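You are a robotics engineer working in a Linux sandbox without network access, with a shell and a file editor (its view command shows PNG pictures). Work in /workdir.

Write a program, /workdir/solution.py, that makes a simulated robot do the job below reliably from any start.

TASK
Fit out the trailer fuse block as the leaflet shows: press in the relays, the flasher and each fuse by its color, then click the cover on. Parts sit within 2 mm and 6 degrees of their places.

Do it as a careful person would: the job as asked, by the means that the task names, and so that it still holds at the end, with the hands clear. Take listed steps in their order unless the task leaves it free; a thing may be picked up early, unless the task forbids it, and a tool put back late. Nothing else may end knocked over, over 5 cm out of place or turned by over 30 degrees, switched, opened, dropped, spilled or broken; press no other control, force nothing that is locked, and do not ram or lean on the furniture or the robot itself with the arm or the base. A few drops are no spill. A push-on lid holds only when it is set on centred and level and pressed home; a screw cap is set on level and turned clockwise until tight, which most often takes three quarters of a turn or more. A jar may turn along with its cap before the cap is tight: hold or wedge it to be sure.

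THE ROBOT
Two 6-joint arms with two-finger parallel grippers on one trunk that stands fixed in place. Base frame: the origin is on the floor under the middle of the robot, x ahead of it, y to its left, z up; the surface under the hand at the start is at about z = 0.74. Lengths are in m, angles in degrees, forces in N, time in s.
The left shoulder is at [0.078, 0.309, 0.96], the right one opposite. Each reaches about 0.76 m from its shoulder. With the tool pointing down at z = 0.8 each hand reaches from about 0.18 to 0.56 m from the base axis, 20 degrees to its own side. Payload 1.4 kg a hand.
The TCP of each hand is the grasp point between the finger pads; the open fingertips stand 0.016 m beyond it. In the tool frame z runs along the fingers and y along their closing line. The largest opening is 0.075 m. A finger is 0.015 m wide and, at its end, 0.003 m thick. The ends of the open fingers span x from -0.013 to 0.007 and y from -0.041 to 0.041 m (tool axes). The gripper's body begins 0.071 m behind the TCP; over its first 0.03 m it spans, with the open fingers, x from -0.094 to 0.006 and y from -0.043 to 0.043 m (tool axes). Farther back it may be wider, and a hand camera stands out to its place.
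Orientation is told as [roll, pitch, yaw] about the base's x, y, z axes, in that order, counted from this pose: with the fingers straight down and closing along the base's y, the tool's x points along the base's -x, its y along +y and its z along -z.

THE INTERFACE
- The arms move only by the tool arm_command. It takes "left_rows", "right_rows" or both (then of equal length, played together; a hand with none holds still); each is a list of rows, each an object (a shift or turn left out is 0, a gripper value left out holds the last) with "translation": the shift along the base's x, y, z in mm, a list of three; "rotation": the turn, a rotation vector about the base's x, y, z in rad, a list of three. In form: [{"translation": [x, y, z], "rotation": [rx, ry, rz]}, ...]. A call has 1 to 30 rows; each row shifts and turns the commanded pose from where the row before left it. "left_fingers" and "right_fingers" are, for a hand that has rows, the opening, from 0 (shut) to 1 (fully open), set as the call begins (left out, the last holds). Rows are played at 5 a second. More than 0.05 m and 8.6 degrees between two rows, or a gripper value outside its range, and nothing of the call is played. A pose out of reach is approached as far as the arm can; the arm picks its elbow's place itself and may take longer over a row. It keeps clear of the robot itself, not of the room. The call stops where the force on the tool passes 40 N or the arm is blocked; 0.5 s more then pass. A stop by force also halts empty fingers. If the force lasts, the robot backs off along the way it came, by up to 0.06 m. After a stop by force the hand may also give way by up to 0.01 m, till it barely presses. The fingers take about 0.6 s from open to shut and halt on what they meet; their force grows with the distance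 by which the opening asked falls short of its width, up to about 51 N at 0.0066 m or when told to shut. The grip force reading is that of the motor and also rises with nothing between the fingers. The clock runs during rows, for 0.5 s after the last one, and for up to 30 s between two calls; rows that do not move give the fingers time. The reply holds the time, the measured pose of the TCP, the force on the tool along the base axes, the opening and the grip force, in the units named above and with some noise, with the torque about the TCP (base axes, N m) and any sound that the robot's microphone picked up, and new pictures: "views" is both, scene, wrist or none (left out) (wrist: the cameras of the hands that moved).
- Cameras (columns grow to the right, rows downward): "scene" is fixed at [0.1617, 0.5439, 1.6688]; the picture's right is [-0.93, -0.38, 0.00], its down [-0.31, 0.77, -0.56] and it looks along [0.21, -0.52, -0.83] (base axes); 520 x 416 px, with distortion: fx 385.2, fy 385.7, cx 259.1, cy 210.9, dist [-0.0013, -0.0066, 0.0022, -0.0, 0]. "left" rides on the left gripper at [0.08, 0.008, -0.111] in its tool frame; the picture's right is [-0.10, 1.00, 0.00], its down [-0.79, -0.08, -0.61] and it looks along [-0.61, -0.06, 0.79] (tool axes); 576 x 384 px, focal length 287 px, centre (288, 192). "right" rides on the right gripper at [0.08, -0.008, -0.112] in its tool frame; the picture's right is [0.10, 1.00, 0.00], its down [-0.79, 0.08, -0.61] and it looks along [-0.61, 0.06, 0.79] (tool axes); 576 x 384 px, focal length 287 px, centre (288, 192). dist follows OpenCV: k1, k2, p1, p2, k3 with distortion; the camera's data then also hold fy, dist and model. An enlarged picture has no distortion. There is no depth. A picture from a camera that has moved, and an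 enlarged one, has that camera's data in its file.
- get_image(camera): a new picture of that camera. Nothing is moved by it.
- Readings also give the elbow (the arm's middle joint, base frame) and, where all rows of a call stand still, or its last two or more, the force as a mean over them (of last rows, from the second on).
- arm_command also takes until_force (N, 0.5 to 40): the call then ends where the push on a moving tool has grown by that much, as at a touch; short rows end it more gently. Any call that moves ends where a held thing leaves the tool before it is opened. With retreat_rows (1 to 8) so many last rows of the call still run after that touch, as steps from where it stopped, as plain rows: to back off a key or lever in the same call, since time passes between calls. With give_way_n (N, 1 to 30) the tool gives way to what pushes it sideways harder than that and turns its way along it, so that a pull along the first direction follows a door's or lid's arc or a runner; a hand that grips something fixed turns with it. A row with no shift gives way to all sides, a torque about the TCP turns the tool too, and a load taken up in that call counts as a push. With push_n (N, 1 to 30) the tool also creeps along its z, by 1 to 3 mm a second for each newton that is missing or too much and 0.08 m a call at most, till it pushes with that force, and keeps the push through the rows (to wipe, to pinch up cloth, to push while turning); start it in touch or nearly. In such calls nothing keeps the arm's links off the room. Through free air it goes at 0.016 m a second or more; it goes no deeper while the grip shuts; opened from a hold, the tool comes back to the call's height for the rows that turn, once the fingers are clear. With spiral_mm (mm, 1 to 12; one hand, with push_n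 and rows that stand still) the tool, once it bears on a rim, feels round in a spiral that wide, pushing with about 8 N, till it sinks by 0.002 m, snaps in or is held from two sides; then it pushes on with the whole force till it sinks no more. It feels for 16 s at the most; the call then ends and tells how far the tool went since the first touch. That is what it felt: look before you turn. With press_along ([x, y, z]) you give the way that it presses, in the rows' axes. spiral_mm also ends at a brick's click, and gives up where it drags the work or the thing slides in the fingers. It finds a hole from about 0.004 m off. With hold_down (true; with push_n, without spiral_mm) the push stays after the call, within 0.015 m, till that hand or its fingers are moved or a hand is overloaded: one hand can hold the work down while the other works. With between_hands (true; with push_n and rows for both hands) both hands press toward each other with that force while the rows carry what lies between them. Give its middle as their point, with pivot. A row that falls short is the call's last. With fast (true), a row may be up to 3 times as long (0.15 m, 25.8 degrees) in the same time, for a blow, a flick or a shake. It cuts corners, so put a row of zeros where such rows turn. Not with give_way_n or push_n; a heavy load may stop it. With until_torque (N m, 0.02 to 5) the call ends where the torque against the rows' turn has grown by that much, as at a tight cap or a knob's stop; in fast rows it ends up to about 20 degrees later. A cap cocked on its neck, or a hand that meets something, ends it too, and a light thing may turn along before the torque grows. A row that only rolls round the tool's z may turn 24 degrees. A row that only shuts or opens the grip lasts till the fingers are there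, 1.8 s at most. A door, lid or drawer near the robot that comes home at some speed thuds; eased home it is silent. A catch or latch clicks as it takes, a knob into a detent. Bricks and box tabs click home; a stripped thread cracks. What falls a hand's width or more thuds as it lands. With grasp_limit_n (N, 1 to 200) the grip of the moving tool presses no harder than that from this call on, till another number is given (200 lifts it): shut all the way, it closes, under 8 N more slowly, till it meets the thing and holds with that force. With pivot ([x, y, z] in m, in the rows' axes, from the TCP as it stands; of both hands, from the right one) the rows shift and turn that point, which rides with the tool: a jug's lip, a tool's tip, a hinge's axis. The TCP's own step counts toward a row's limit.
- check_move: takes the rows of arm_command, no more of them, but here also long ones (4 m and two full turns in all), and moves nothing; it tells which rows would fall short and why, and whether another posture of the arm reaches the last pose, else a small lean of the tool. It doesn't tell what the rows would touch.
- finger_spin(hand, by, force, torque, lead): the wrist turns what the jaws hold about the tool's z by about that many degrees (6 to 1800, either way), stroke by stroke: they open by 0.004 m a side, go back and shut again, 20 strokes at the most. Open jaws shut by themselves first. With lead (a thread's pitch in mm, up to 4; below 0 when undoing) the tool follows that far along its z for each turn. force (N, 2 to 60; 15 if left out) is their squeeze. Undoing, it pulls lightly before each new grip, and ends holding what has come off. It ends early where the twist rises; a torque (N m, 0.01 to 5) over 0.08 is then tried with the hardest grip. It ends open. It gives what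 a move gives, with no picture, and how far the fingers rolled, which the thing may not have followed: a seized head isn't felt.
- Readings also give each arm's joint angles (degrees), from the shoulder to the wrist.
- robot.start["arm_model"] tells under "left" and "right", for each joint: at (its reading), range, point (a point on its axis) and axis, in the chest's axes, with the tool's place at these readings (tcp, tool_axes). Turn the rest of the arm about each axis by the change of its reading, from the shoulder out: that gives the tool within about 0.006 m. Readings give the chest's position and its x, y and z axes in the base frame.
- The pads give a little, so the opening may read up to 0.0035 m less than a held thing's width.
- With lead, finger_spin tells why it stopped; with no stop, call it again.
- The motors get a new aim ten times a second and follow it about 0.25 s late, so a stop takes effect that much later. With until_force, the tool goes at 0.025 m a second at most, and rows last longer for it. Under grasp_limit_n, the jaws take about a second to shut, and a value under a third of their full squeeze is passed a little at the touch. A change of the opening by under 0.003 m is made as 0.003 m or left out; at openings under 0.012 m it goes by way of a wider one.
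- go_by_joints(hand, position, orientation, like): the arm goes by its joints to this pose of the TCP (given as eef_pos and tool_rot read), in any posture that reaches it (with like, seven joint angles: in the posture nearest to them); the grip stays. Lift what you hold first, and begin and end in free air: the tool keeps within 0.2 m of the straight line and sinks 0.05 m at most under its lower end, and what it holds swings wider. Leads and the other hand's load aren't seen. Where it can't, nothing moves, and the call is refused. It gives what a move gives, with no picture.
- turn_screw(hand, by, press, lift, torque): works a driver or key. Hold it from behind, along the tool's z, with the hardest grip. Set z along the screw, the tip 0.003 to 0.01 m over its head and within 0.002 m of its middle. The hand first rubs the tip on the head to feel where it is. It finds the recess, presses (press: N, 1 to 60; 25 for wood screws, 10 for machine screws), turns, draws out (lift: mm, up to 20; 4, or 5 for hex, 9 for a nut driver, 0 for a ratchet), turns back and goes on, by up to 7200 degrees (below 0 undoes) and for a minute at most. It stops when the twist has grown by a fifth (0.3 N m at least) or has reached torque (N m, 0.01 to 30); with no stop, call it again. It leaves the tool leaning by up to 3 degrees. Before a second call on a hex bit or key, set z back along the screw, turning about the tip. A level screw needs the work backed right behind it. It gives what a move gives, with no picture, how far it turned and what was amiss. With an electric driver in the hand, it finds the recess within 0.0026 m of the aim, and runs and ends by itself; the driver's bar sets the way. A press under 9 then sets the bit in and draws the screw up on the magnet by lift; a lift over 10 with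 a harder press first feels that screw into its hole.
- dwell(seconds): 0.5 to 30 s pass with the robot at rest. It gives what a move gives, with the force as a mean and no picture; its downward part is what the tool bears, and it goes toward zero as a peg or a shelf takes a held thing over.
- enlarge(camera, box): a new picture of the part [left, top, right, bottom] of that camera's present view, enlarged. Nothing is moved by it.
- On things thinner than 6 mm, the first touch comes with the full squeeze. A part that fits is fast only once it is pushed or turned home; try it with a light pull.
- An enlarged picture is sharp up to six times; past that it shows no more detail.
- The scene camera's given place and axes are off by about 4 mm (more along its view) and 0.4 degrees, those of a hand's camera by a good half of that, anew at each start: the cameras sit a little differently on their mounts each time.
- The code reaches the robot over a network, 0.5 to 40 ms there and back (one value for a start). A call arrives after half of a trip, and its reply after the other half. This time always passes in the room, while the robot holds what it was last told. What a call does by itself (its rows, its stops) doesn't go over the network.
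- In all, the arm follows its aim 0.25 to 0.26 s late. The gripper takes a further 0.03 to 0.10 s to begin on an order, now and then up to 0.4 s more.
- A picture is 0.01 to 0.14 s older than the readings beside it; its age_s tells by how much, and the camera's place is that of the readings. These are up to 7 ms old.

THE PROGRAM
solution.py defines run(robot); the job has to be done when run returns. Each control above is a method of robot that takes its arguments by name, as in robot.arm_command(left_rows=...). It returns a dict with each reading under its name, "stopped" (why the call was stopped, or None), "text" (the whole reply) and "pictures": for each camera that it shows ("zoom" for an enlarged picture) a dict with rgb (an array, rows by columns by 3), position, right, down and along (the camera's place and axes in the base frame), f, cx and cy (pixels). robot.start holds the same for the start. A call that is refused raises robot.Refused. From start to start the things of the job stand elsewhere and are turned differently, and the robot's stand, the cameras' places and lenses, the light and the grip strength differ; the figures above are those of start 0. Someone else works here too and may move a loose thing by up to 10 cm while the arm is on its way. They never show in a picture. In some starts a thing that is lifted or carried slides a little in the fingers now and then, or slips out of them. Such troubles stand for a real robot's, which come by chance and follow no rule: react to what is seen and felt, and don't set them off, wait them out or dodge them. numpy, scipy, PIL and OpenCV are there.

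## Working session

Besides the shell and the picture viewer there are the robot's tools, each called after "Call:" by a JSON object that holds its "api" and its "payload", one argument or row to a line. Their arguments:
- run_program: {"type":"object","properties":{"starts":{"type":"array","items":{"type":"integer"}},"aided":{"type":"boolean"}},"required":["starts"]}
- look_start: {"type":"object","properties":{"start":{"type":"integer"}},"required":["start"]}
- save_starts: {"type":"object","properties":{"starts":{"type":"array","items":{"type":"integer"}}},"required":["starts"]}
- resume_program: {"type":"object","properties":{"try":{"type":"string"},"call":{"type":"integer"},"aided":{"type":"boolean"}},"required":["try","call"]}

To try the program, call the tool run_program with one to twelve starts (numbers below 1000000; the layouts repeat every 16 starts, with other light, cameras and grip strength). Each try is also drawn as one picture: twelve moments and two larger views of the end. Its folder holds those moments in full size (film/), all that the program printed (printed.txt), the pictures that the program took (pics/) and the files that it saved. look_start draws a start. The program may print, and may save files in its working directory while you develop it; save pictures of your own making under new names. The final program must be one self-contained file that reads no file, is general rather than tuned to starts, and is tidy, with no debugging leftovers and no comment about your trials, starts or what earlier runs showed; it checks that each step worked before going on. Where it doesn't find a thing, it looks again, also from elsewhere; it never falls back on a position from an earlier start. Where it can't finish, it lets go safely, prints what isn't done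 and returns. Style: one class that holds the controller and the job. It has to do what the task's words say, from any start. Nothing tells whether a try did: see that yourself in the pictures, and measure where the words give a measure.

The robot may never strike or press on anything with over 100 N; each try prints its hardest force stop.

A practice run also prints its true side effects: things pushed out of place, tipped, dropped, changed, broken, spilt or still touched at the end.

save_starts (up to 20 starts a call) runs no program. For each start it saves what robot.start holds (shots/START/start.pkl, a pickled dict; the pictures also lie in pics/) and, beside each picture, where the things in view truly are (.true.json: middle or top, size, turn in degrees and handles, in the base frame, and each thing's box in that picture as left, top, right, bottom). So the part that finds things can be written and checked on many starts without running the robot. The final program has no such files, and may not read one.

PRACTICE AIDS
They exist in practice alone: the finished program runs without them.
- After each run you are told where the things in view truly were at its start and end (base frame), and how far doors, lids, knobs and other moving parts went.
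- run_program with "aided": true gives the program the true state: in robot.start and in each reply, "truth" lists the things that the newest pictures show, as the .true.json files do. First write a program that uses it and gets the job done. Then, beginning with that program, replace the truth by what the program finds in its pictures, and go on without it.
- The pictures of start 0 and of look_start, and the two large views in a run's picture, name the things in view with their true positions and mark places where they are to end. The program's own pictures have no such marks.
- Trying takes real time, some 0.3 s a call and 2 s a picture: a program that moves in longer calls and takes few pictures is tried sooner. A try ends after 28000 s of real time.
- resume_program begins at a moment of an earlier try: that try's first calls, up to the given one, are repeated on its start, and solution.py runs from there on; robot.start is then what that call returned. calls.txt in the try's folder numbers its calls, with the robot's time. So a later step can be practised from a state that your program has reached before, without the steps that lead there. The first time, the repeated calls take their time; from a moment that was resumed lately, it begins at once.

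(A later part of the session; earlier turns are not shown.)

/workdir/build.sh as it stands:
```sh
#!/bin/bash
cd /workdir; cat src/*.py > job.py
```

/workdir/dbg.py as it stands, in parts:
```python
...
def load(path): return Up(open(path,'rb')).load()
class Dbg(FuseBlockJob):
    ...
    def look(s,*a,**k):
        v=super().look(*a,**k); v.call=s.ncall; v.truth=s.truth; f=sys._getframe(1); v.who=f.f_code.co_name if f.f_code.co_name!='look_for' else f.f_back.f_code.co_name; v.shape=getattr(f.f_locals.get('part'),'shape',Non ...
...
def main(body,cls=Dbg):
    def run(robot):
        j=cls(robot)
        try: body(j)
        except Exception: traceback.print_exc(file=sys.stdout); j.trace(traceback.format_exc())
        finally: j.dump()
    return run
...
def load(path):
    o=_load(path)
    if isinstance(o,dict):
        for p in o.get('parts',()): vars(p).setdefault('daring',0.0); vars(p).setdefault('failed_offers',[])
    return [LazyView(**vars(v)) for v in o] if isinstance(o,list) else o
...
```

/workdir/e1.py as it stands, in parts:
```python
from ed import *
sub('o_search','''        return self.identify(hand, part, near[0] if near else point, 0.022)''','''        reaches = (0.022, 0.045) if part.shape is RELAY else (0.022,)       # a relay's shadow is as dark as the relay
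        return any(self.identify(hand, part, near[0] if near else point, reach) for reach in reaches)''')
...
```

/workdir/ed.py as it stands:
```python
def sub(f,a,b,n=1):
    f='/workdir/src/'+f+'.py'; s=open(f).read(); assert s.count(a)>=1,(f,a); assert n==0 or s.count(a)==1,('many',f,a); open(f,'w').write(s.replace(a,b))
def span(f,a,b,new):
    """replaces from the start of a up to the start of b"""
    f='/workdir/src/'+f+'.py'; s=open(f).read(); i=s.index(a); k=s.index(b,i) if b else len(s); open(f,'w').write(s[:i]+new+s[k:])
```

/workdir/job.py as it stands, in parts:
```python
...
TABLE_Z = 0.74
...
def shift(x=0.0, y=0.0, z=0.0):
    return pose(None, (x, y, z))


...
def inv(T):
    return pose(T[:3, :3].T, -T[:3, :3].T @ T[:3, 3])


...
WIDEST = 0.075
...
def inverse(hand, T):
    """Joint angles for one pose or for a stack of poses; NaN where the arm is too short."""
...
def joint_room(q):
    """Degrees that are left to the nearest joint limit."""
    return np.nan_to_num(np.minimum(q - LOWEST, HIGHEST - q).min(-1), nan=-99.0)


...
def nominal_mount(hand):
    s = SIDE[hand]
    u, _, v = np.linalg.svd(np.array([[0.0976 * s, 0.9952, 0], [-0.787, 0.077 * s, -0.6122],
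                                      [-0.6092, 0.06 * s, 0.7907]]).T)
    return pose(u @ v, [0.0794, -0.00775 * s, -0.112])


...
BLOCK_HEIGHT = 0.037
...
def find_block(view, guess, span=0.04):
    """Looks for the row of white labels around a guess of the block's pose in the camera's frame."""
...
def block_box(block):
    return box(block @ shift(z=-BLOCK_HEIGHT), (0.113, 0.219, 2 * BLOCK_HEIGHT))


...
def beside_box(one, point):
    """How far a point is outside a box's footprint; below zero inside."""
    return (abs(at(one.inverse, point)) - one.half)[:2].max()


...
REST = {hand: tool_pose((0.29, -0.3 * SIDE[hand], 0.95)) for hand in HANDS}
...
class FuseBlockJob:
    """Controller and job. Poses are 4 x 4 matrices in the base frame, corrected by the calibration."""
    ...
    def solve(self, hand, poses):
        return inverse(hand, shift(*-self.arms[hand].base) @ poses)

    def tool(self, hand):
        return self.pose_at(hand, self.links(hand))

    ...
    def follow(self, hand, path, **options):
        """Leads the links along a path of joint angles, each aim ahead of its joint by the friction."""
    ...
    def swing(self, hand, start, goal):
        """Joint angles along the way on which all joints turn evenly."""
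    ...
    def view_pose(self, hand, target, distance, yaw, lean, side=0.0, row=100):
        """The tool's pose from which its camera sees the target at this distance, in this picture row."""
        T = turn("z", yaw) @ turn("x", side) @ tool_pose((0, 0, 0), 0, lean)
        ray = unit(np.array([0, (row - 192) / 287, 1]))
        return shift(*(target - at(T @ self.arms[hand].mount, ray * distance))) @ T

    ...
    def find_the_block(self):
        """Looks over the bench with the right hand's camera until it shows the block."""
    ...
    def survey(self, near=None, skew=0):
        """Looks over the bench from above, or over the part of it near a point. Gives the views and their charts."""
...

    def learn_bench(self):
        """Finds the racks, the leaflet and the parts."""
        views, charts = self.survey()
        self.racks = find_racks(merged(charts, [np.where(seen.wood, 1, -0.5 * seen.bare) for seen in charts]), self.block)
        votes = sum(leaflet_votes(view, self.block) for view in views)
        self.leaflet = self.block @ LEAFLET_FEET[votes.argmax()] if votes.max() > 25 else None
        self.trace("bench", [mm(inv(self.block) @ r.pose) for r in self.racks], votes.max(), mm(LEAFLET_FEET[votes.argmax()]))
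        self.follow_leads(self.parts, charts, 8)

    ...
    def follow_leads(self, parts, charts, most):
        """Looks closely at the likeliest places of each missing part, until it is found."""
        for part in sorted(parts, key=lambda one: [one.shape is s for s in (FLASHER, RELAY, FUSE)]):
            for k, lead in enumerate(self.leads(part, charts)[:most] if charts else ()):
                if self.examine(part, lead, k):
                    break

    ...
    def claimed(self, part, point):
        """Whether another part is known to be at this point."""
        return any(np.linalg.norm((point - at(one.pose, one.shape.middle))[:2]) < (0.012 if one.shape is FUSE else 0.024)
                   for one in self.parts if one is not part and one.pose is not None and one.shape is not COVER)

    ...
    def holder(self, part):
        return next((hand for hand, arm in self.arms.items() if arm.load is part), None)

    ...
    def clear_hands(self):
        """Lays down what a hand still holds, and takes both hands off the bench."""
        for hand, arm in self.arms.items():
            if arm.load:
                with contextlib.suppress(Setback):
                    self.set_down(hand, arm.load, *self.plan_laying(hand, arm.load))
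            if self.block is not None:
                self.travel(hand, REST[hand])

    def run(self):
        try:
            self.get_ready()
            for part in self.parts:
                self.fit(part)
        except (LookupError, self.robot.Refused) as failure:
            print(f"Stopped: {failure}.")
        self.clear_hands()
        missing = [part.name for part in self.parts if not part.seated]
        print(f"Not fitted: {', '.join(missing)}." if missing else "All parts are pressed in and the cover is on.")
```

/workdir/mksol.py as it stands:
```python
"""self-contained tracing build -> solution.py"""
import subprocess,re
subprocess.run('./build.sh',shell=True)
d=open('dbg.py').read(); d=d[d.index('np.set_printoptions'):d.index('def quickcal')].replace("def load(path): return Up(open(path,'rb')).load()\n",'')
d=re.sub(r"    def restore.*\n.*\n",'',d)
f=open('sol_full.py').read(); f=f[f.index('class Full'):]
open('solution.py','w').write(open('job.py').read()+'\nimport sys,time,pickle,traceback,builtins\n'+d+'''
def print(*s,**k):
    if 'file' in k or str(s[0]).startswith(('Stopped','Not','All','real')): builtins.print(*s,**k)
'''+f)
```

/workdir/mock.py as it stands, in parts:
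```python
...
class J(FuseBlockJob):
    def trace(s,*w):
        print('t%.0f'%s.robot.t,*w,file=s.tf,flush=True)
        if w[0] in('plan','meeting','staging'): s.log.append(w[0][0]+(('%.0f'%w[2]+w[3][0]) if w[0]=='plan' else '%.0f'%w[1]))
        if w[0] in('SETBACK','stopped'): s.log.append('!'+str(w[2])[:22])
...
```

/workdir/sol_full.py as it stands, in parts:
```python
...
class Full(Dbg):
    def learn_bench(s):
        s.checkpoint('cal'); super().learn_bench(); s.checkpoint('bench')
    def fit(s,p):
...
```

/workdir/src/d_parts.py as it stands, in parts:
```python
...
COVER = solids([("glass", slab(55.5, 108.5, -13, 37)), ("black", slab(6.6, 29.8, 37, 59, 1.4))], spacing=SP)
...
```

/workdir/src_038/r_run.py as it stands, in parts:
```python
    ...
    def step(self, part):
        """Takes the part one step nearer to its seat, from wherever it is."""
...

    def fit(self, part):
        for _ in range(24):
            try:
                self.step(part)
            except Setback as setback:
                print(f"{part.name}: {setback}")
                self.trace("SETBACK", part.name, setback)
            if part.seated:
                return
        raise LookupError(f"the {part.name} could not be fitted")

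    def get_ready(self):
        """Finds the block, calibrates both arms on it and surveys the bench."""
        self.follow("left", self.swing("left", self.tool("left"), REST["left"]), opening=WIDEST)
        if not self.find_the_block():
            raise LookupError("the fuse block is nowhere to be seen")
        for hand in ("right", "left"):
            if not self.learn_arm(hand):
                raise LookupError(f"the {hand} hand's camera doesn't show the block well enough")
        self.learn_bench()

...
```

```bash
cd /workdir; export OMP_NUM_THREADS=1; cp /tmp/d_parts.bak src/d_parts.py; python3 - <<'E'
from ed import *
sub('o_search','''        """Whether another part is known to be at this point."""
''','''        """Whether another part is known to be at this point, or the block, whose outline is like the cover's."""
        if part.shape is COVER:
            return beside_box(block_box(self.block), point) < 0.03
''')
sub('o_search','''    def learn_bench(self):
        """Finds the racks, the leaflet and the parts."""
        views, charts = self.survey()
''','''    def learn_bench(self, skew=0):
        """Finds the racks, the leaflet and the loose parts, whatever was known of them before."""
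        views, charts = self.survey(skew=skew)
        loose = [part for part in self.parts if not part.seated]
        for part in loose:
            part.pose = None
''')
sub('o_search','self.follow_leads(self.parts, charts, 8)','self.follow_leads(loose, charts, 8)')
span('r_run','    def fit(self, part):','    def get_ready','''    def fit(self, part):
        """Goes on until the part is seated. After many setbacks, the whole bench is looked at anew."""
        setbacks = 0
        for attempt in range(30):
            if setbacks >= 6 and not self.holder(part):
                setbacks = 0
                self.learn_bench(skew=10 * (-1) ** attempt)
            try:
                self.step(part)
            except Setback as setback:
                setbacks += 1
                print(f"{part.name}: {setback}")
                self.trace("SETBACK", part.name, setback)
            if part.seated:
                return
        raise LookupError(f"the {part.name} could not be fitted")

''')
E
cat ed.py; sed -n '/def fit/,/def get_ready/p' src/r_run.py | tail -5; sed -i 's/def learn_bench(s):/def learn_bench(s,**k):/; s/super().learn_bench();/super().learn_bench(**k);/' sol_full.py; grep -n "learn_bench" mock.py; ./tv.sh 043_start133 508 585 150 | grep -v approach; python3 t38.py 043_start133 fuse 505 590 near
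```

```text
def sub(f,a,b,n=1):
    f='/workdir/src/'+f+'.py'; s=open(f).read(); assert s.count(a)>=1,(f,a); assert n==0 or s.count(a)==1,('many',f,a); open(f,'w').write(s.replace(a,b))
def span(f,a,b,new):
    """replaces from the start of a up to the start of b"""
    f='/workdir/src/'+f+'.py'; s=open(f).read(); i=s.index(a); k=s.index(b,i) if b else len(s); open(f,'w').write(s[:i]+new+s[k:])
            if part.seated:
                return
        raise LookupError(f"the {part.name} could not be fitted")

    def get_ready(self):
#508 t612.2 sight purple fuse right (0.61,[-0.5,-0.8,-1.3,1.0,-0.0,0.3])
#511 t613.8 sight purple fuse right (0.51,[0.7,1.5,0.8,0.4,-0.0,0.1])
#515 t617.5 shut right 0.0081 off [-0.1,0.4,-0.7,0.0,0.1,-0.2]
#517 t619.6 rise 0.0036 [ 6.1 3.8 -25.4] 0.0081
#518 t624.4 rise 0.0072 [ 6.3 4.7 -12.6] 0.0078
#519 t629.3 rise 0.0107 [ 5.7 5.5 -11.8] 0.0078
#523 t633.0 SETBACK purple fuse it is wedged fast
#523 t633.0 plan purple fuse 0.2 right 6 [ 0. 20. 0. 8. 0.] 0.0229
#523 t633.0 travel right [0.374 0.009 0.826] ways 1 rows 1 spare 0.007 0.022 True
#525 t635.9 sight purple fuse right (0.69,[-0.6,-0.9,2.1,1.1,-0.2,-0.2])
#525 t635.9 fresh (0.68,[-0.3,-0.8,1.9,-1.2,-2.0,179.8])
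#527 t638.2 sight purple fuse right (0.67,[-0.2,-0.4,0.1,0.5,-0.1,0.1])
#530 t639.9 sight purple fuse right (0.62,[0.2,0.3,-0.2,0.5,-0.0,0.2])
#534 t643.3 shut right 0.0081 off [0.4,-0.2,-0.3,0.2,0.2,-0.5]
#536 t645.4 rise 0.0037 [ 5. 2.4 -31.1] 0.0081
#537 t650.2 rise 0.0058 [ 6.8 5.2 -14.2] 0.0078
#538 t655.1 rise 0.0089 [ 5.8 4.3 -12.8] 0.0078
#539 t660.0 rise 0.0115 [ 5.7 4.9 -10.9] 0.0078
#543 t663.8 SETBACK purple fuse it is wedged fast
#543 t663.8 plan purple fuse 0.2 right 6 [ 0. 20. 0. 8. 0.] 0.0229
#543 t663.8 travel right [0.373 0.007 0.826] ways 1 rows 1 spare 0.007 0.022 True
#545 t666.8 sight purple fuse right (0.61,[0.0,-0.2,4.1,2.4,-0.2,-1.9])
#545 t666.8 fresh (0.6,[1.1,-0.1,3.3,2.7,-1.5,-1.9])
#547 t669.1 sight purple fuse right (0.67,[0.4,0.3,1.2,0.7,-0.1,0.1])
#551 t671.6 sight purple fuse right None
#557 t676.8 shut right 0.0081 off [-1.3,0.6,0.5,-0.4,-0.2,0.3]
#559 t678.9 rise 0.0035 [ 4.9 2.3 -26.6] 0.0081
#560 t683.6 rise 0.0052 [ 5.3 5.3 -14.3] 0.0081
#561 t688.6 rise 0.0063 [ 5.6 5.4 -13.4] 0.0081
#562 t693.5 rise 0.0074 [ 6.4 5. -13. ] 0.0081
#563 t698.5 rise 0.0083 [ 6. 6.6 -13.1] 0.0078
#564 t703.4 rise 0.0086 [ 4.7 4.3 -13.3] 0.0078
#565 t708.5 rise 0.0092 [ 5. 5. -13.2] 0.0078
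#566 t713.4 rise 0.01 [ 5.1 3.3 -13.3] 0.0078
#571 t722.1 SETBACK purple fuse it is wedged fast
#571 t722.1 plan purple fuse 0.2 right 6 [ 0. 20. 0. 8. 0.] 0.0229
#571 t722.1 travel right [0.374 0.007 0.826] ways 1 rows 1 spare 0.007 0.022 True
#573 t725.2 sight purple fuse right (0.67,[-0.3,-0.5,9.5,3.2,-0.4,0.0])
#573 t725.2 fresh (0.61,[2.4,-0.3,7.3,2.7,5.3,-179.8])
#575 t727.7 sight purple fuse right (0.7,[0.5,0.5,2.1,0.5,-0.2,0.1])
#578 t729.3 sight purple fuse right (0.67,[-1.2,-0.4,-1.7,0.0,-0.1,0.2])
#582 t732.7 shut right 0.0081 off [-0.9,0.8,0.3,-0.0,-0.0,0.1]
#584 t734.8 rise 0.0033 [ 4.2 3.6 -29.7] 0.0081
#585 t739.5 rise 0.0476 [0.4 1.9 0.7] 0.0081
506 sight [([0.383, 0.005, 0.763], -85.0, 0)]
525 sight [([0.383, 0.004, 0.765], -85.0, 0)]
545 sight [([0.383, 0.003, 0.767], -86.0, 2)]
573 sight [([0.383, 0.002, 0.772], -86.0, 3)]
586 check_hold [([0.384, -0.002, 0.82], -86.0, 4)]
588 sight_seat [([0.478, -0.272, 0.831], -91.0, 2)]
589 check_hold [([0.479, -0.272, 0.831], -91.0, 2)]
```

```bash
cd /workdir; export OMP_NUM_THREADS=1; ./build.sh; timeout 500 python3 mock.py 0 7 2>&1 | tail -3; python3 mksol.py
```

```text
7 | lef p4l m2 | rig p14l m4 | fla p4l m1 | red p11l minf s4 p4l m2 | gre p4l m2 | yel p6l m2 | pur p6l m2 | blu p6l m2 | ora p4l m2 | cov p1r ['All parts are pressed in and the cover is on.'] sim 492 real 59
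```

Call:
{"api": "run_program", "payload": {
  "starts": [135,137,138,139],
  "aided": true
}}

```text
start 135: the program ran to its end; ended at 897 s after 816 calls; force stops 0; side effects: none; picture: runs/044_start135/film.png
truly, at the start (base frame, m): maxi fuse middle [0.266, 0.131, 0.744], turned 6.0 degrees; maxi fuse middle [0.381, 0.311, 0.744], turned -103.0 degrees; maxi fuse middle [0.295, -0.032, 0.744], turned -110.0 degrees; maxi fuse middle [0.3, 0.187, 0.744], turned -44.0 degrees; maxi fuse middle [0.412, 0.057, 0.744], turned -3.0 degrees; maxi fuse middle [0.285, 0.071, 0.744], turned -166.0 degrees; cube relay middle [0.528, 0.293, 0.754], turned -135.0 degrees; cube relay middle [0.441, 0.157, 0.754], turned 134.0 degrees; flasher can middle [0.446, 0.267, 0.755], turned 70.0 degrees; fuse cover middle [0.432, -0.452, 0.776], turned 136.0 degrees; fuse leaflet middle [0.731, 0.111, 0.873], turned -105.0 degrees
truly, at the end (base frame, m): maxi fuse middle [0.477, -0.045, 0.781], turned 90.0 degrees; maxi fuse middle [0.477, -0.079, 0.781], turned 90.0 degrees; maxi fuse middle [0.477, -0.113, 0.781], turned 90.0 degrees; maxi fuse middle [0.476, -0.147, 0.781], turned 90.0 degrees; maxi fuse middle [0.477, -0.181, 0.781], turned -90.0 degrees; maxi fuse middle [0.477, -0.215, 0.781], turned 90.0 degrees; cube relay middle [0.525, -0.195, 0.784], turned -90.0 degrees; cube relay middle [0.525, -0.065, 0.784], turned -90.0 degrees; flasher can middle [0.525, -0.13, 0.786], turned 89.0 degrees; fuse cover middle [0.5, -0.13, 0.8], turned 90.0 degrees
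All parts are pressed in and the cover is on.
real 1106 s

start 137: the program ran to its end; ended at 23 s after 17 calls; force stops 0; side effects: none; picture: runs/044_start137/film.png
truly, at the start (base frame, m): maxi fuse middle [0.527, -0.13, 0.744], turned 175.0 degrees; maxi fuse middle [0.536, 0.107, 0.744], turned 149.0 degrees; maxi fuse middle [0.465, -0.135, 0.763], turned -90.0 degrees; maxi fuse middle [0.384, -0.008, 0.744], turned 159.0 degrees; maxi fuse middle [0.525, 0.039, 0.744], turned 79.0 degrees; maxi fuse middle [0.403, -0.213, 0.744], turned -63.0 degrees; cube relay middle [0.585, 0.047, 0.765], turned -90.0 degrees; cube relay middle [0.585, -0.015, 0.765], turned -90.0 degrees; flasher can middle [0.422, -0.314, 0.755], turned -129.0 degrees; fuse cover middle [0.541, -0.548, 0.776], turned 42.0 degrees
truly, at the end (base frame, m): maxi fuse middle [0.527, -0.13, 0.744], turned 175.0 degrees; maxi fuse middle [0.536, 0.107, 0.744], turned 149.0 degrees; maxi fuse middle [0.465, -0.135, 0.763], turned -90.0 degrees; maxi fuse middle [0.384, -0.008, 0.744], turned 159.0 degrees; maxi fuse middle [0.525, 0.039, 0.744], turned 79.0 degrees; maxi fuse middle [0.403, -0.213, 0.744], turned -63.0 degrees; cube relay middle [0.585, 0.047, 0.765], turned -90.0 degrees; cube relay middle [0.585, -0.015, 0.765], turned -90.0 degrees; flasher can middle [0.422, -0.314, 0.755], turned -129.0 degrees; fuse cover middle [0.541, -0.548, 0.776], turned 42.0 degrees
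  r = _umath_linalg.det(a, signature=signature)
Traceback (most recent call last):
  File "solution.py", line 2217, in run
    try: body(j)
         ~~~~^^^
  File "solution.py", line 2229, in <lambda>
    run=main(lambda j:j.run(),Full)
                      ~~~~~^^
  File "solution.py", line 2162, in run
    self.get_ready()
    ~~~~~~~~~~~~~~^^
  File "solution.py", line 2144, in get_ready
    if not self.find_the_block():
           ~~~~~~~~~~~~~~~~~~~^^
  File "solution.py", line 1422, in find_the_block
    self.follow("right", self.swing("right", self.tool("right"), tool_pose((x, y, 0.97))), opening=WIDEST)
                         ~~~~~~~~~~^^^^^^^^^^^^^^^^^^^^^^^^^^^^^^^^^^^^^^^^^^^^^^^^^^^^^^
  File "solution.py", line 1225, in swing
    count = max(max(np.linalg.norm(a[:3, 3] - b[:3, 3]) / 0.042, angle_between(a, b) / 7.5)
            ~~~^^^^^^^^^^^^^^^^^^^^^^^^^^^^^^^^^^^^^^^^^^^^^^^^^^^^^^^^^^^^^^^^^^^^^^^^^^^^
  File "solution.py", line 1225, in <genexpr>
    count = max(max(np.linalg.norm(a[:3, 3] - b[:3, 3]) / 0.042, angle_between(a, b) / 7.5)
                                                                 ~~~~~~~~~~~~~^^^^^^
  File "solution.py", line 67, in angle_between
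    return np.degrees(np.linalg.norm(rotvec(A[:3, :3].T @ B[:3, :3])))
                                     ~~~~~~^^^^^^^^^^^^^^^^^^^^^^^^^
  File "solution.py", line 27, in rotvec
    return Rotation.from_matrix(matrix).as_rotvec()
           ~~~~~~~~~~~~~~~~~~~~^^^^^^^^
  File "scipy/spatial/transform/_rotation.pyx", line 1159, in scipy.spatial.transform._rotation.Rotation.from_matrix
numpy.linalg.LinAlgError: SVD did not converge
real 20 s

start 138: the program ran to its end; ended at 1070 s after 928 calls; force stops 1, the hardest at 40 N; side effects: none; picture: runs/044_start138/film.png
truly, at the start (base frame, m): maxi fuse middle [0.303, -0.017, 0.744], turned -140.0 degrees; maxi fuse middle [0.307, 0.217, 0.744], turned -37.0 degrees; maxi fuse middle [0.287, -0.152, 0.744], turned -10.0 degrees; maxi fuse middle [0.308, 0.045, 0.744], turned -44.0 degrees; maxi fuse middle [0.287, 0.139, 0.744], turned 174.0 degrees; maxi fuse middle [0.384, -0.215, 0.744], turned -39.0 degrees; cube relay middle [0.542, 0.206, 0.754], turned -21.0 degrees; cube relay middle [0.573, 0.084, 0.754], turned 7.0 degrees; flasher can middle [0.304, -0.218, 0.755], turned -5.0 degrees; fuse cover middle [0.429, -0.573, 0.776], turned -162.0 degrees
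truly, at the end (base frame, m): maxi fuse middle [0.477, -0.095, 0.781], turned 90.0 degrees; maxi fuse middle [0.477, -0.129, 0.781], turned 90.0 degrees; maxi fuse middle [0.477, -0.163, 0.781], turned 90.0 degrees; maxi fuse middle [0.477, -0.197, 0.781], turned 90.0 degrees; maxi fuse middle [0.477, -0.231, 0.781], turned 90.0 degrees; maxi fuse middle [0.477, -0.265, 0.781], turned 90.0 degrees; cube relay middle [0.525, -0.245, 0.784], turned -90.0 degrees; cube relay middle [0.525, -0.115, 0.784], turned -89.0 degrees; flasher can middle [0.525, -0.18, 0.786], turned 92.0 degrees; fuse cover middle [0.5, -0.18, 0.8], turned -90.0 degrees
All parts are pressed in and the cover is on.
real 1271 s

start 139: the program ran to its end; ended at 943 s after 822 calls; force stops 0; side effects: none; picture: runs/044_start139/film.png
truly, at the start (base frame, m): maxi fuse middle [0.395, -0.09, 0.744], turned -147.0 degrees; maxi fuse middle [0.3, 0.21, 0.744], turned 70.0 degrees; maxi fuse middle [0.286, -0.143, 0.744], turned 128.0 degrees; maxi fuse middle [0.29, 0.039, 0.744], turned -27.0 degrees; maxi fuse middle [0.298, 0.125, 0.744], turned 163.0 degrees; maxi fuse middle [0.29, -0.048, 0.744], turned -108.0 degrees; cube relay middle [0.409, 0.053, 0.754], turned 6.0 degrees; cube relay middle [0.485, 0.085, 0.765], turned -90.0 degrees; flasher can middle [0.558, 0.185, 0.755], turned -148.0 degrees; fuse cover middle [0.459, -0.48, 0.776], turned 129.0 degrees
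truly, at the end (base frame, m): maxi fuse middle [0.477, -0.095, 0.781], turned 90.0 degrees; maxi fuse middle [0.476, -0.129, 0.782], turned 90.0 degrees; maxi fuse middle [0.477, -0.163, 0.781], turned 90.0 degrees; maxi fuse middle [0.478, -0.197, 0.781], turned 90.0 degrees; maxi fuse middle [0.477, -0.231, 0.781], turned 90.0 degrees; maxi fuse middle [0.477, -0.265, 0.781], turned 90.0 degrees; cube relay middle [0.525, -0.115, 0.784], turned -89.0 degrees; cube relay middle [0.525, -0.245, 0.784], turned -91.0 degrees; flasher can middle [0.525, -0.18, 0.786], turned 89.0 degrees; fuse cover middle [0.5, -0.18, 0.8], turned 90.0 degrees
All parts are pressed in and the cover is on.
real 1124 s
```

```bash
cd /workdir; rm -rf runs/04*/pics; python3 sm.py 044 | grep "\[\|<\|start\|benc" | cut -c1-420
```

```text
044_start135
   benc #90 77s: I I I I I I I I I I
   red #406 94s: P3l i [#334 it isn't where it was ] I P4l gl1 M1 gr0 E *snap
   blue #702 95s: P3l gl1 M1 [#650 the right hand couldn'] M2 gr1 E *snap
   oran #769 68s: P3l gl1 M1 gr2 E *snap <#760 stop stopped in row 4 (right hand):>
044_start137
    File "solution.py", line 2217, in run try: body(j) ~~~~^^^ File "solution.py", line 2229, in <lambda> run=main(lambda j:j.run(),Full) ~~~~~^^ File "solution.py", line 2162, in run self.get_ready() ~~~~~~~~~~~~~~^^ File "solution.py", line 2144, in get_ready if not self.find_the_block(): ~~~~~~~~~~~~~~~~~~~^^ File "solution.py", line 1422, in find_the_block self.follow("right", self.swing("right",
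044_start138
   benc #92 84s: I I I I I I I I I I
   righ #227 73s: P4l gl2 M2 gr1 E *snap <#218 stop stopped in row 2 (right hand):>
044_start139
   benc #93 86s: I I I I I I I I I I
   red #393 85s: P5l [#332 the grasp missed] P9l gl1 M1 gr2 E *snap
```

```bash
cd /workdir; export OMP_NUM_THREADS=1; cat src/n_cal.py; cat src/b_block.py | sed -n 1,132p; python3 ov2.py 044_start137 3 0.7 0-20
```

```text
    # ------------------------------------------------------------ learning the arms and the bench

    def fixtures(self):
        """Boxes round what stands fast: the robot's stand, the block on its board and the leaflets."""
        ground = self.block @ shift(z=-BLOCK_HEIGHT)
        boxes = STAND + [box(ground, (0.138, 0.26, 0.026)), block_box(self.block),
                         box(ground @ shift(0.26, -0.23, 0.135), (0.2, 0.44, 0.28))]
        foot = ground @ shift(0.085, 0.24) if self.leaflet is None else self.leaflet
        length = 0.5 if self.leaflet is None else 0.44
        return boxes + [box(foot @ turn("y", LEAFLET_LEAN) @ shift(0.05, 0, 0.15), (0.1, length, 0.32))]

    def obstacles(self, but=None):
        lying = [shape_box(part.shape, part.pose) for part in self.parts
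                 if part.pose is not None and part is not but and not self.holder(part)]
        return self.fixtures() + self.racks + lying

    def block_viewpoints(self, hand):
        """A few poses that see the block, with the wrist's joints set very differently."""
        target = at(self.block, [-0.012, 0, 0])
        choices = list(itertools.product((0.24, 0.29, 0.34, 0.39, 0.44, 0.5), range(-135, 91, 15),
                                         (-10, 5, 20, 35, 50), (-30, -15, 0, 15, 30)))
        poses = np.array([self.view_pose(hand, target, *choice) for choice in choices])
        q = self.solve(hand, poses)
        distance = np.array(choices)[:, 0]
        eyes = (poses @ self.arms[hand].mount)[:, :3, 3]
        ok = (joint_room(q) > 6) & (poses[:, 2, 3] > 0.87) & ((eyes - target)[:, 2] / distance > 0.55)
        ok[ok] = clearance(hand, poses[ok], hand_balls(WIDEST), self.fixtures()) > 0.025
        poses, q, distance = poses[ok], q[ok], distance[ok]
        low, high = np.percentile(q[:, 3:], [5, 95], axis=0)
        low, high = np.maximum(low, [0, 60, -70]), np.minimum(high, [80, 120, 70])
        chosen = []
        for wish in ((0.4, 0.6, 1), (0.9, 0, 0.7), (0.1, 1, 0.5), (0.9, 0.8, 0.2), (0.2, 0.2, 0), (0.5, 0.5, 0.6)):
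            off = (q[:, 3:] - low) / (high - low) - wish
            chosen.append(poses[((off ** 2) @ [0.5, 1, 2] + 3 * distance).argmin()])
        return chosen

    def learn_arm(self, hand):
        """Calibrates one arm and its camera on the block and on its own fingertips."""
        arm, views = self.arms[hand], []
        for k in range(12):
            count = sum(s.hand == hand for s in self.sightings)
            if k >= 6 and count >= 5 and arm.fingertips is not None:
                break
            self.travel(hand, self.block_viewpoints(hand)[k % 6], WIDEST)
            views.append(self.look(hand))
            centre = self.block[:3, 3]
            zoom = np.linalg.norm(views[-1].camera[:3, 3] - centre) / (0.18 if count else 0.28)
            self.sight_block(self.look(hand, centre, zoom), 0.05 if count else 0.09)
            tips = find_fingertips(views, arm.mount) if k >= 4 else None
            if tips is not None:
                arm.fingertips = (tips - views[0].centre) / views[0].f
        self.calibrate()
        return arm.fingertips is not None and sum(s.hand == hand for s in self.sightings) >= 3

    def find_the_block(self):
        """Looks over the bench with the right hand's camera until it shows the block."""
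        for x, y in itertools.product((0.36, 0.28, 0.44), (-0.22, -0.05, -0.4)):
            self.follow("right", self.swing("right", self.tool("right"), tool_pose((x, y, 0.97))), opening=WIDEST)
            view = self.look("right")
            self.block = shift(x + 0.12, y, TABLE_Z + BLOCK_HEIGHT)
            fit = find_block(view, inv(view.camera) @ self.block, 0.2)
            if fit:
                self.block = shift(*(view.camera @ fit.pose)[:2, 3], TABLE_Z + BLOCK_HEIGHT)
                return True
        return False

# ---------------------------------------------------------------- the block
# Its frame lies in the middle of its top: x from the labels to the relays, y to the left.

BLOCK_HEIGHT = 0.037
FUSE_ROW, RELAY_ROW = -22.0, 26.2
FUSE_PITCH, RELAY_SPACING = 34.0, 64.9
LABELS = np.array([[-44.55, (2.5 - i) * FUSE_PITCH, 0] for i in range(6)]) * MM


def block_marks():
    """Points on the rims of the labels (bright) and the slots (dark), with their outward normals."""
    marks = [(x / MM, y / MM, 4.14, 15.13, 1) for x, y, _ in LABELS]
    marks += [(FUSE_ROW + dx, y / MM, 5.15, 1.7, -1) for _, y, _ in LABELS for dx in (-8.15, 8.15)]
    for side in (-1, 1):
        y = side * RELAY_SPACING
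        marks += [(RELAY_ROW + dx, y + dy, 4.25, 1.65, -1) for dx, dy in ((-1, -8.4), (-1, 8.4), (-7, 0))]
        marks += [(RELAY_ROW + 8, y, 1.65, 4.25, -1), (RELAY_ROW, side * 6.0, 4.25, 1.65, -1)]
    rows = []
    for x, y, a, b, shade in marks:
        along_x, along_y = (3, 8) if shade > 0 else (3, 1) if a > b else (1, 3)
        for s in (-1, 1):
            rows += [(x + s * a, y + 0.9 * b * ((2 * k + 1) / along_y - 1), 0, s, 0, 0, shade) for k in range(along_y)]
            rows += [(x + 0.9 * a * ((2 * k + 1) / along_x - 1), y + s * b, 0, 0, s, 0, shade) for k in range(along_x)]
    rows = np.array(rows)
    return SimpleNamespace(points=rows[:, :3] * MM, normals=rows[:, 3:6], bright=rows[:, 6] > 0)


MARKS = block_marks()


def fit_block(view, T, visible=slice(None), tilt=0.1):
    """Refines the block's pose T in the camera's frame; also gives its information matrix and support."""
    image = cv2.GaussianBlur(view.rgb.astype(np.float32), (0, 0), 0.6)
    light, blue = image.mean(2), 2 * image[..., 2] - 1.1 * image[..., 0]
    points, normals, bright = MARKS.points[visible], MARKS.normals[visible], MARKS.bright[visible]
    tangents = np.cross(normals, [0, 0, 1.0])
    start = T
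    for reach in np.array([4, 3, 2, 1, 1]) * MM:
        steps = np.linspace(-1, 1, 41) * (reach + 0.8 * MM)
        probes = (points[:, None, None] + normals[:, None, None] * steps[:, None, None]
                  + tangents[:, None, None] * np.array([[-0.7], [0], [0.7]]) * MM)
        uv = pixels(view, at(T, probes))
        profile = np.where(bright[:, None], -sample(light, uv).mean(2), sample(blue, uv).mean(2))
        width = max(0.3 * MM, reach / 6) / (steps[1] - steps[0])
        slope = gaussian_filter1d(profile, width, axis=1, order=1, mode="nearest") * width * 2.5
        best = np.clip((slope * np.exp(-0.35 * (steps / reach) ** 2)).argmax(1), 1, 39)
        ok = (in_picture(view, uv, 1).all((1, 2)) & (best > 1) & (best < 39)
              & (slope[np.arange(len(best)), best] > np.where(bright, 20, 10)))
        if ok.sum() < 30:
            return None
        found = points + normals * (steps[0] + peak_place(slope, best) * (steps[1] - steps[0]))[:, None]
        planes = unit(np.cross(at(T, found[ok]), tangents[ok] @ T[:3, :3].T))
        swell = np.zeros(2)
        for k in range(6):
            local = planes @ T[:3, :3]
            grow = (local * normals[ok]).sum(1)[:, None] * np.c_[bright[ok], ~bright[ok]]
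            miss = (at(T, points[ok]) * planes).sum(1) + grow @ swell
            J = np.c_[local, np.cross(points[ok], local), grow]
            weight = 1 / (1 + (miss / (reach * (0.5 if k < 2 else 0.25))) ** 2) ** 2 / (0.3 * MM) ** 2
            prior = 1 / np.array([0.02] * 3 + [tilt] * 3 + [0.1 * MM] * 2) ** 2
            information = J.T @ (J * weight[:, None]) + np.diag(prior)
            x = -np.linalg.solve(information, J.T @ (weight * miss) + prior * np.r_[untwist(inv(start) @ T), swell])
            T, swell = T @ twist(x), swell + x[6:]
    good = abs(miss) < 0.4 * MM
    return SimpleNamespace(pose=T, spread=np.linalg.inv(information)[:6, :6], support=int(good.sum()),
                           slots=int((good & ~bright[ok]).sum()))


def find_block(view, guess, span=0.04):
    """Looks for the row of white labels around a guess of the block's pose in the camera's frame."""
    x, y = np.meshgrid(np.arange(-0.06 - span, 0.06 + span, MM), np.arange(-0.11 - span, 0.11 + span, MM),
                       indexing="ij")
    uv = pixels(view, at(guess, np.dstack([x, y, 0 * x])))
    white = cv2.morphologyEx(np.log(sample(view.rgb.min(2).astype(np.float32), uv) + 10),
                             cv2.MORPH_CLOSE, np.ones((7, 1)))
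    white = cv2.morphologyEx(white, cv2.MORPH_TOPHAT, np.ones((15, 15)))
    _, _, stats, centres = cv2.connectedComponentsWithStats(((white > 0.45) & in_picture(view, uv)).astype(np.uint8),
                                                            connectivity=4)
    labels = np.array([[x[0, 0] + v * MM, y[0, 0] + u * MM, 0] for (u, v), (_, _, w, h, area) in zip(centres, stats)
                       if 120 < area < 420 and 22 < w < 40 and h < 19])
    row = []
    for first, second in itertools.permutations(labels, 2):
        pitch = second - first
        if 0.029 < np.linalg.norm(pitch) < 0.039 and pitch[1] < -0.026:
            k = np.round((labels - first) @ pitch / (pitch @ pitch))
            member = ((np.linalg.norm(labels - first - k[:, None] * pitch, axis=1) < 0.003 + 0.002 * abs(k))
                      & (k >= 0) & (k < 6))
            if member.sum() > len(row):
                row = np.c_[labels[member], k[member]]
    if len(row) < 2:
        return None
    seen, index = pixels(view, at(guess, row[:, :3])), row[:, 3].astype(int)
    fits = []
    for first in range(6 - index.max()):
        def miss(x):
            error = pixels(view, at(guess @ twist(x), LABELS[index + first])) - seen
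            return np.r_[error.ravel() * 570 / view.f, x / [span, span, 0.008, 0.04, 0.04, 0.1]]
        fits.append(fit_block(view, guess @ twist(least_squares(miss, np.zeros(6), x_scale=0.01).x)))
    return max((fit for fit in fits if fit and fit.support > 120 and fit.slots > 40),
               key=lambda fit: fit.support, default=None)


# ---------------------------------------------------------------- the fingers

FINGERTIPS = np.array([[5.1, -39.25, 16.0], [5.1, 39.25, 16.0]]) * MM


def find_fingertips(views, mount):
    """The pixels of the open fingers' ends: they stay dark while the room behind them changes."""
    image = np.sort([view.rgb.mean(2) for view in views], axis=0)[-2].astype(np.float32)
    dz, dy = np.meshgrid(np.arange(14, -22, -0.1), np.arange(-14, 14, 0.1), indexing="ij")
    found = []
    for tip in FINGERTIPS:
        uv = pixels(views[0], at(inv(mount), tip + np.dstack([0 * dy, dy, dz]) * MM))
        patch = sample(image, uv)
        dark = np.percentile(patch, 3)
        _, blobs = cv2.connectedComponents((patch < dark + 0.25 * (np.percentile(patch, 75) - dark)).astype(np.uint8))
        if not blobs[-1].any():
            return None
        finger = blobs == np.bincount(blobs[-1][blobs[-1] > 0]).argmax()
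        row = int(finger.any(1).argmax())
        if not 20 < row < len(patch) - 40:
            return None
        away = cv2.distanceTransform((~finger).astype(np.uint8), cv2.DIST_L2, 3)
        around, inside = patch[:row + 20][abs(away[:row + 20] - 15) < 5], patch[:row + 35][finger[:row + 35]]
        end = (patch < (np.percentile(around, 20) + np.percentile(inside, 20)) / 2) & (away < 8)
        row = int(end.any(1).argmax())
        found.append(uv[row + 1, int(round(np.nonzero(end[row + 5:row + 12])[1].mean()))])
    off = found - pixels(views[0], at(inv(mount), FINGERTIPS))
    return np.array(found) if np.linalg.norm(off[0] - off[1]) < 10 else None

7
```

View /workdir/v/a.png

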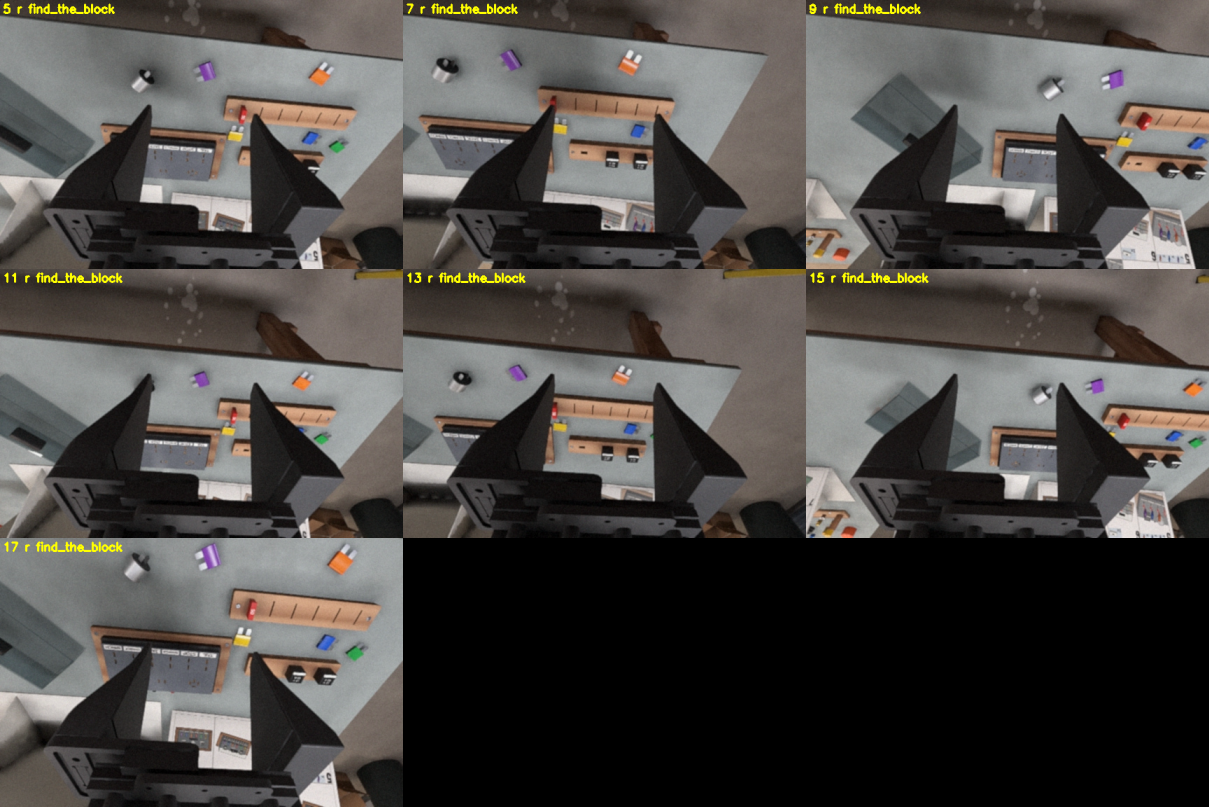

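```bash
cd /workdir; export OMP_NUM_THREADS=1; for d in runs/03[5-8]_* runs/04[2-4]_*; do echo -n "${d: -3}:$(head -1 $d/trace.txt | cut -d' ' -f1) "; done; echo; cat > t61.py <<'E'
from dbg import *
import job
V=load('runs/044_start137/views.pkl'); old=job.fit_block
def fb(*a,**k):
    f=old(*a,**k); print('   ',f and (f.support,f.slots),end=''); return f
job.fit_block=fb
for v in V:
    p=v.tool[:3,3]; print('\n',v.call,end='')
    find_block(v,inv(v.camera)@shift(p[0]+.12,p[1],TABLE_Z+BLOCK_HEIGHT),0.2)
j=FuseBlockJob.__new__(FuseBlockJob); j.arms={'right':SimpleNamespace(mount=nominal_mount('right'),base=np.zeros(3))}
print()
for x in(.4,.5,.6):
  for lean in (0,10,20,30):
    T=j.view_pose('right',np.array([x,-.2,.777]),0.36,0,lean,row=90); print(x,lean,T[:3,3].round(3),(T@j.arms['right'].mount)[:3,3].round(2),joint_room(inverse('right',T)).round())
E
python3 t61.py
```

```text
112:#5 113:#5 114:#5 140:#5 115:#5 116:#5 118:#5 128:#5 119:#5 120:#5 121:#5 122:#5 123:#5 125:#5 126:#5 127:#5 129:#5 130:#5 131:#5 132:#5 133:#5 134:#5 135:#5 136:#5 135:#5 137:#17 138:#5 139:#5 

 5    (63, 30)    (61, 29)    (58, 25)
 7    (50, 10)    (49, 14)    (42, 8)
 9    (40, 11)    (39, 9)    (42, 14)    (42, 11)
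 11    None    None    None    None    None
 13
 15    None    None    None    None    None
 17    (115, 47)
0.4 0 [ 0.368 -0.203  1.007] [ 0.29 -0.21  1.12] 2.0
0.4 10 [ 0.328 -0.203  0.998] [ 0.23 -0.21  1.09] 17.0
0.4 20 [ 0.291 -0.203  0.982] [ 0.18 -0.21  1.06] 29.0
0.4 30 [ 0.257 -0.203  0.96 ] [ 0.13 -0.21  1.02] 38.0
0.5 0 [ 0.468 -0.203  1.007] [ 0.39 -0.21  1.12] -99.0
0.5 10 [ 0.428 -0.203  0.998] [ 0.33 -0.21  1.09] 11.0
0.5 20 [ 0.391 -0.203  0.982] [ 0.28 -0.21  1.06] 31.0
0.5 30 [ 0.357 -0.203  0.96 ] [ 0.23 -0.21  1.02] 47.0
0.6 0 [ 0.568 -0.203  1.007] [ 0.49 -0.21  1.12] -99.0
0.6 10 [ 0.528 -0.203  0.998] [ 0.43 -0.21  1.09] -99.0
0.6 20 [ 0.491 -0.203  0.982] [ 0.38 -0.21  1.06] 23.0
0.6 30 [ 0.457 -0.203  0.96 ] [ 0.33 -0.21  1.02] 47.0
```

```bash
cd /workdir; export OMP_NUM_THREADS=1; python3 - <<'E'
from ed import *
span('n_cal','    def find_the_block(self):',None,'''    def find_the_block(self):
        """Looks over the bench with the right hand's camera until it shows the block."""
        for y, x in itertools.product((-0.18, -0.3, -0.06, -0.42, 0.06), (0.52, 0.59, 0.43)):
            self.block = shift(x, y, TABLE_Z + BLOCK_HEIGHT)
            T = self.view_pose("right", self.block[:3, 3], 0.34, 0, 20)
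            if joint_room(self.solve("right", T)) > 3:
                self.follow("right", self.swing("right", self.tool("right"), T), opening=WIDEST)
            for zoom in (1.4, 2.2):
                view = self.look("right", self.block[:3, 3], zoom)
                fit = find_block(view, inv(view.camera) @ self.block, 0.2)
                if fit:
                    self.block = shift(*(view.camera @ fit.pose)[:2, 3], TABLE_Z + BLOCK_HEIGHT)
                    return True
        self.block = None
        return False
''')
sub('r_run','except Setback as setback:','except (Setback, ValueError) as setback:')
sub('r_run','except (LookupError, self.robot.Refused) as failure:','except (LookupError, ValueError, self.robot.Refused) as failure:')
sub('r_run','contextlib.suppress(Setback)','contextlib.suppress(Setback, ValueError)')
E
./build.sh; cat > t62.py <<'E'
from dbg import *
j=FuseBlockJob.__new__(FuseBlockJob); j.arms={'right':SimpleNamespace(mount=nominal_mount('right'),base=np.zeros(3))}
for y, x in itertools.product((-0.18, -0.3, -0.06, -0.42, 0.06), (0.52, 0.59, 0.43)):
    T=j.view_pose('right',np.array([x,y,.777]),0.34,0,20); print(x,y,T[:3,3].round(2),joint_room(inverse('right',T)).round(),end=' | ')
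E
python3 t62.py; cat > solution.py <<'E'
import sys; sys.path.insert(0,'/workdir')
from dbg import *
def body(j):
    import job
    old=job.fit_block
    def fb(*a,**k):
        f=old(*a,**k); print(f and (f.support,f.slots),end=' '); return f
    job.fit_block=fb
    j.follow("left", j.swing("left", j.tool("left"), REST["left"]), opening=WIDEST)
    print(j.find_the_block(), j.ncall, j.block[:2,3])
run=main(body)
E
```

```text
0.52 -0.18 [ 0.42 -0.18  0.96] 34.0 | 0.59 -0.18 [ 0.49 -0.18  0.96] 29.0 | 0.43 -0.18 [ 0.33 -0.18  0.96] 35.0 | 0.52 -0.3 [ 0.42 -0.3   0.96] 36.0 | 0.59 -0.3 [ 0.49 -0.3   0.96] 31.0 | 0.43 -0.3 [ 0.33 -0.3   0.96] 36.0 | 0.52 -0.06 [ 0.42 -0.06  0.96] 27.0 | 0.59 -0.06 [ 0.49 -0.06  0.96] 17.0 | 0.43 -0.06 [ 0.33 -0.06  0.96] 30.0 | 0.52 -0.42 [ 0.42 -0.42  0.96] 34.0 | 0.59 -0.42 [ 0.49 -0.42  0.96] 28.0 | 0.43 -0.42 [ 0.33 -0.42  0.96] 35.0 | 0.52 0.06 [0.42 0.06 0.96] 2.0 | 0.59 0.06 [0.49 0.06 0.96] -99.0 | 0.43 0.06 [0.33 0.06 0.96] 18.0 | 
```

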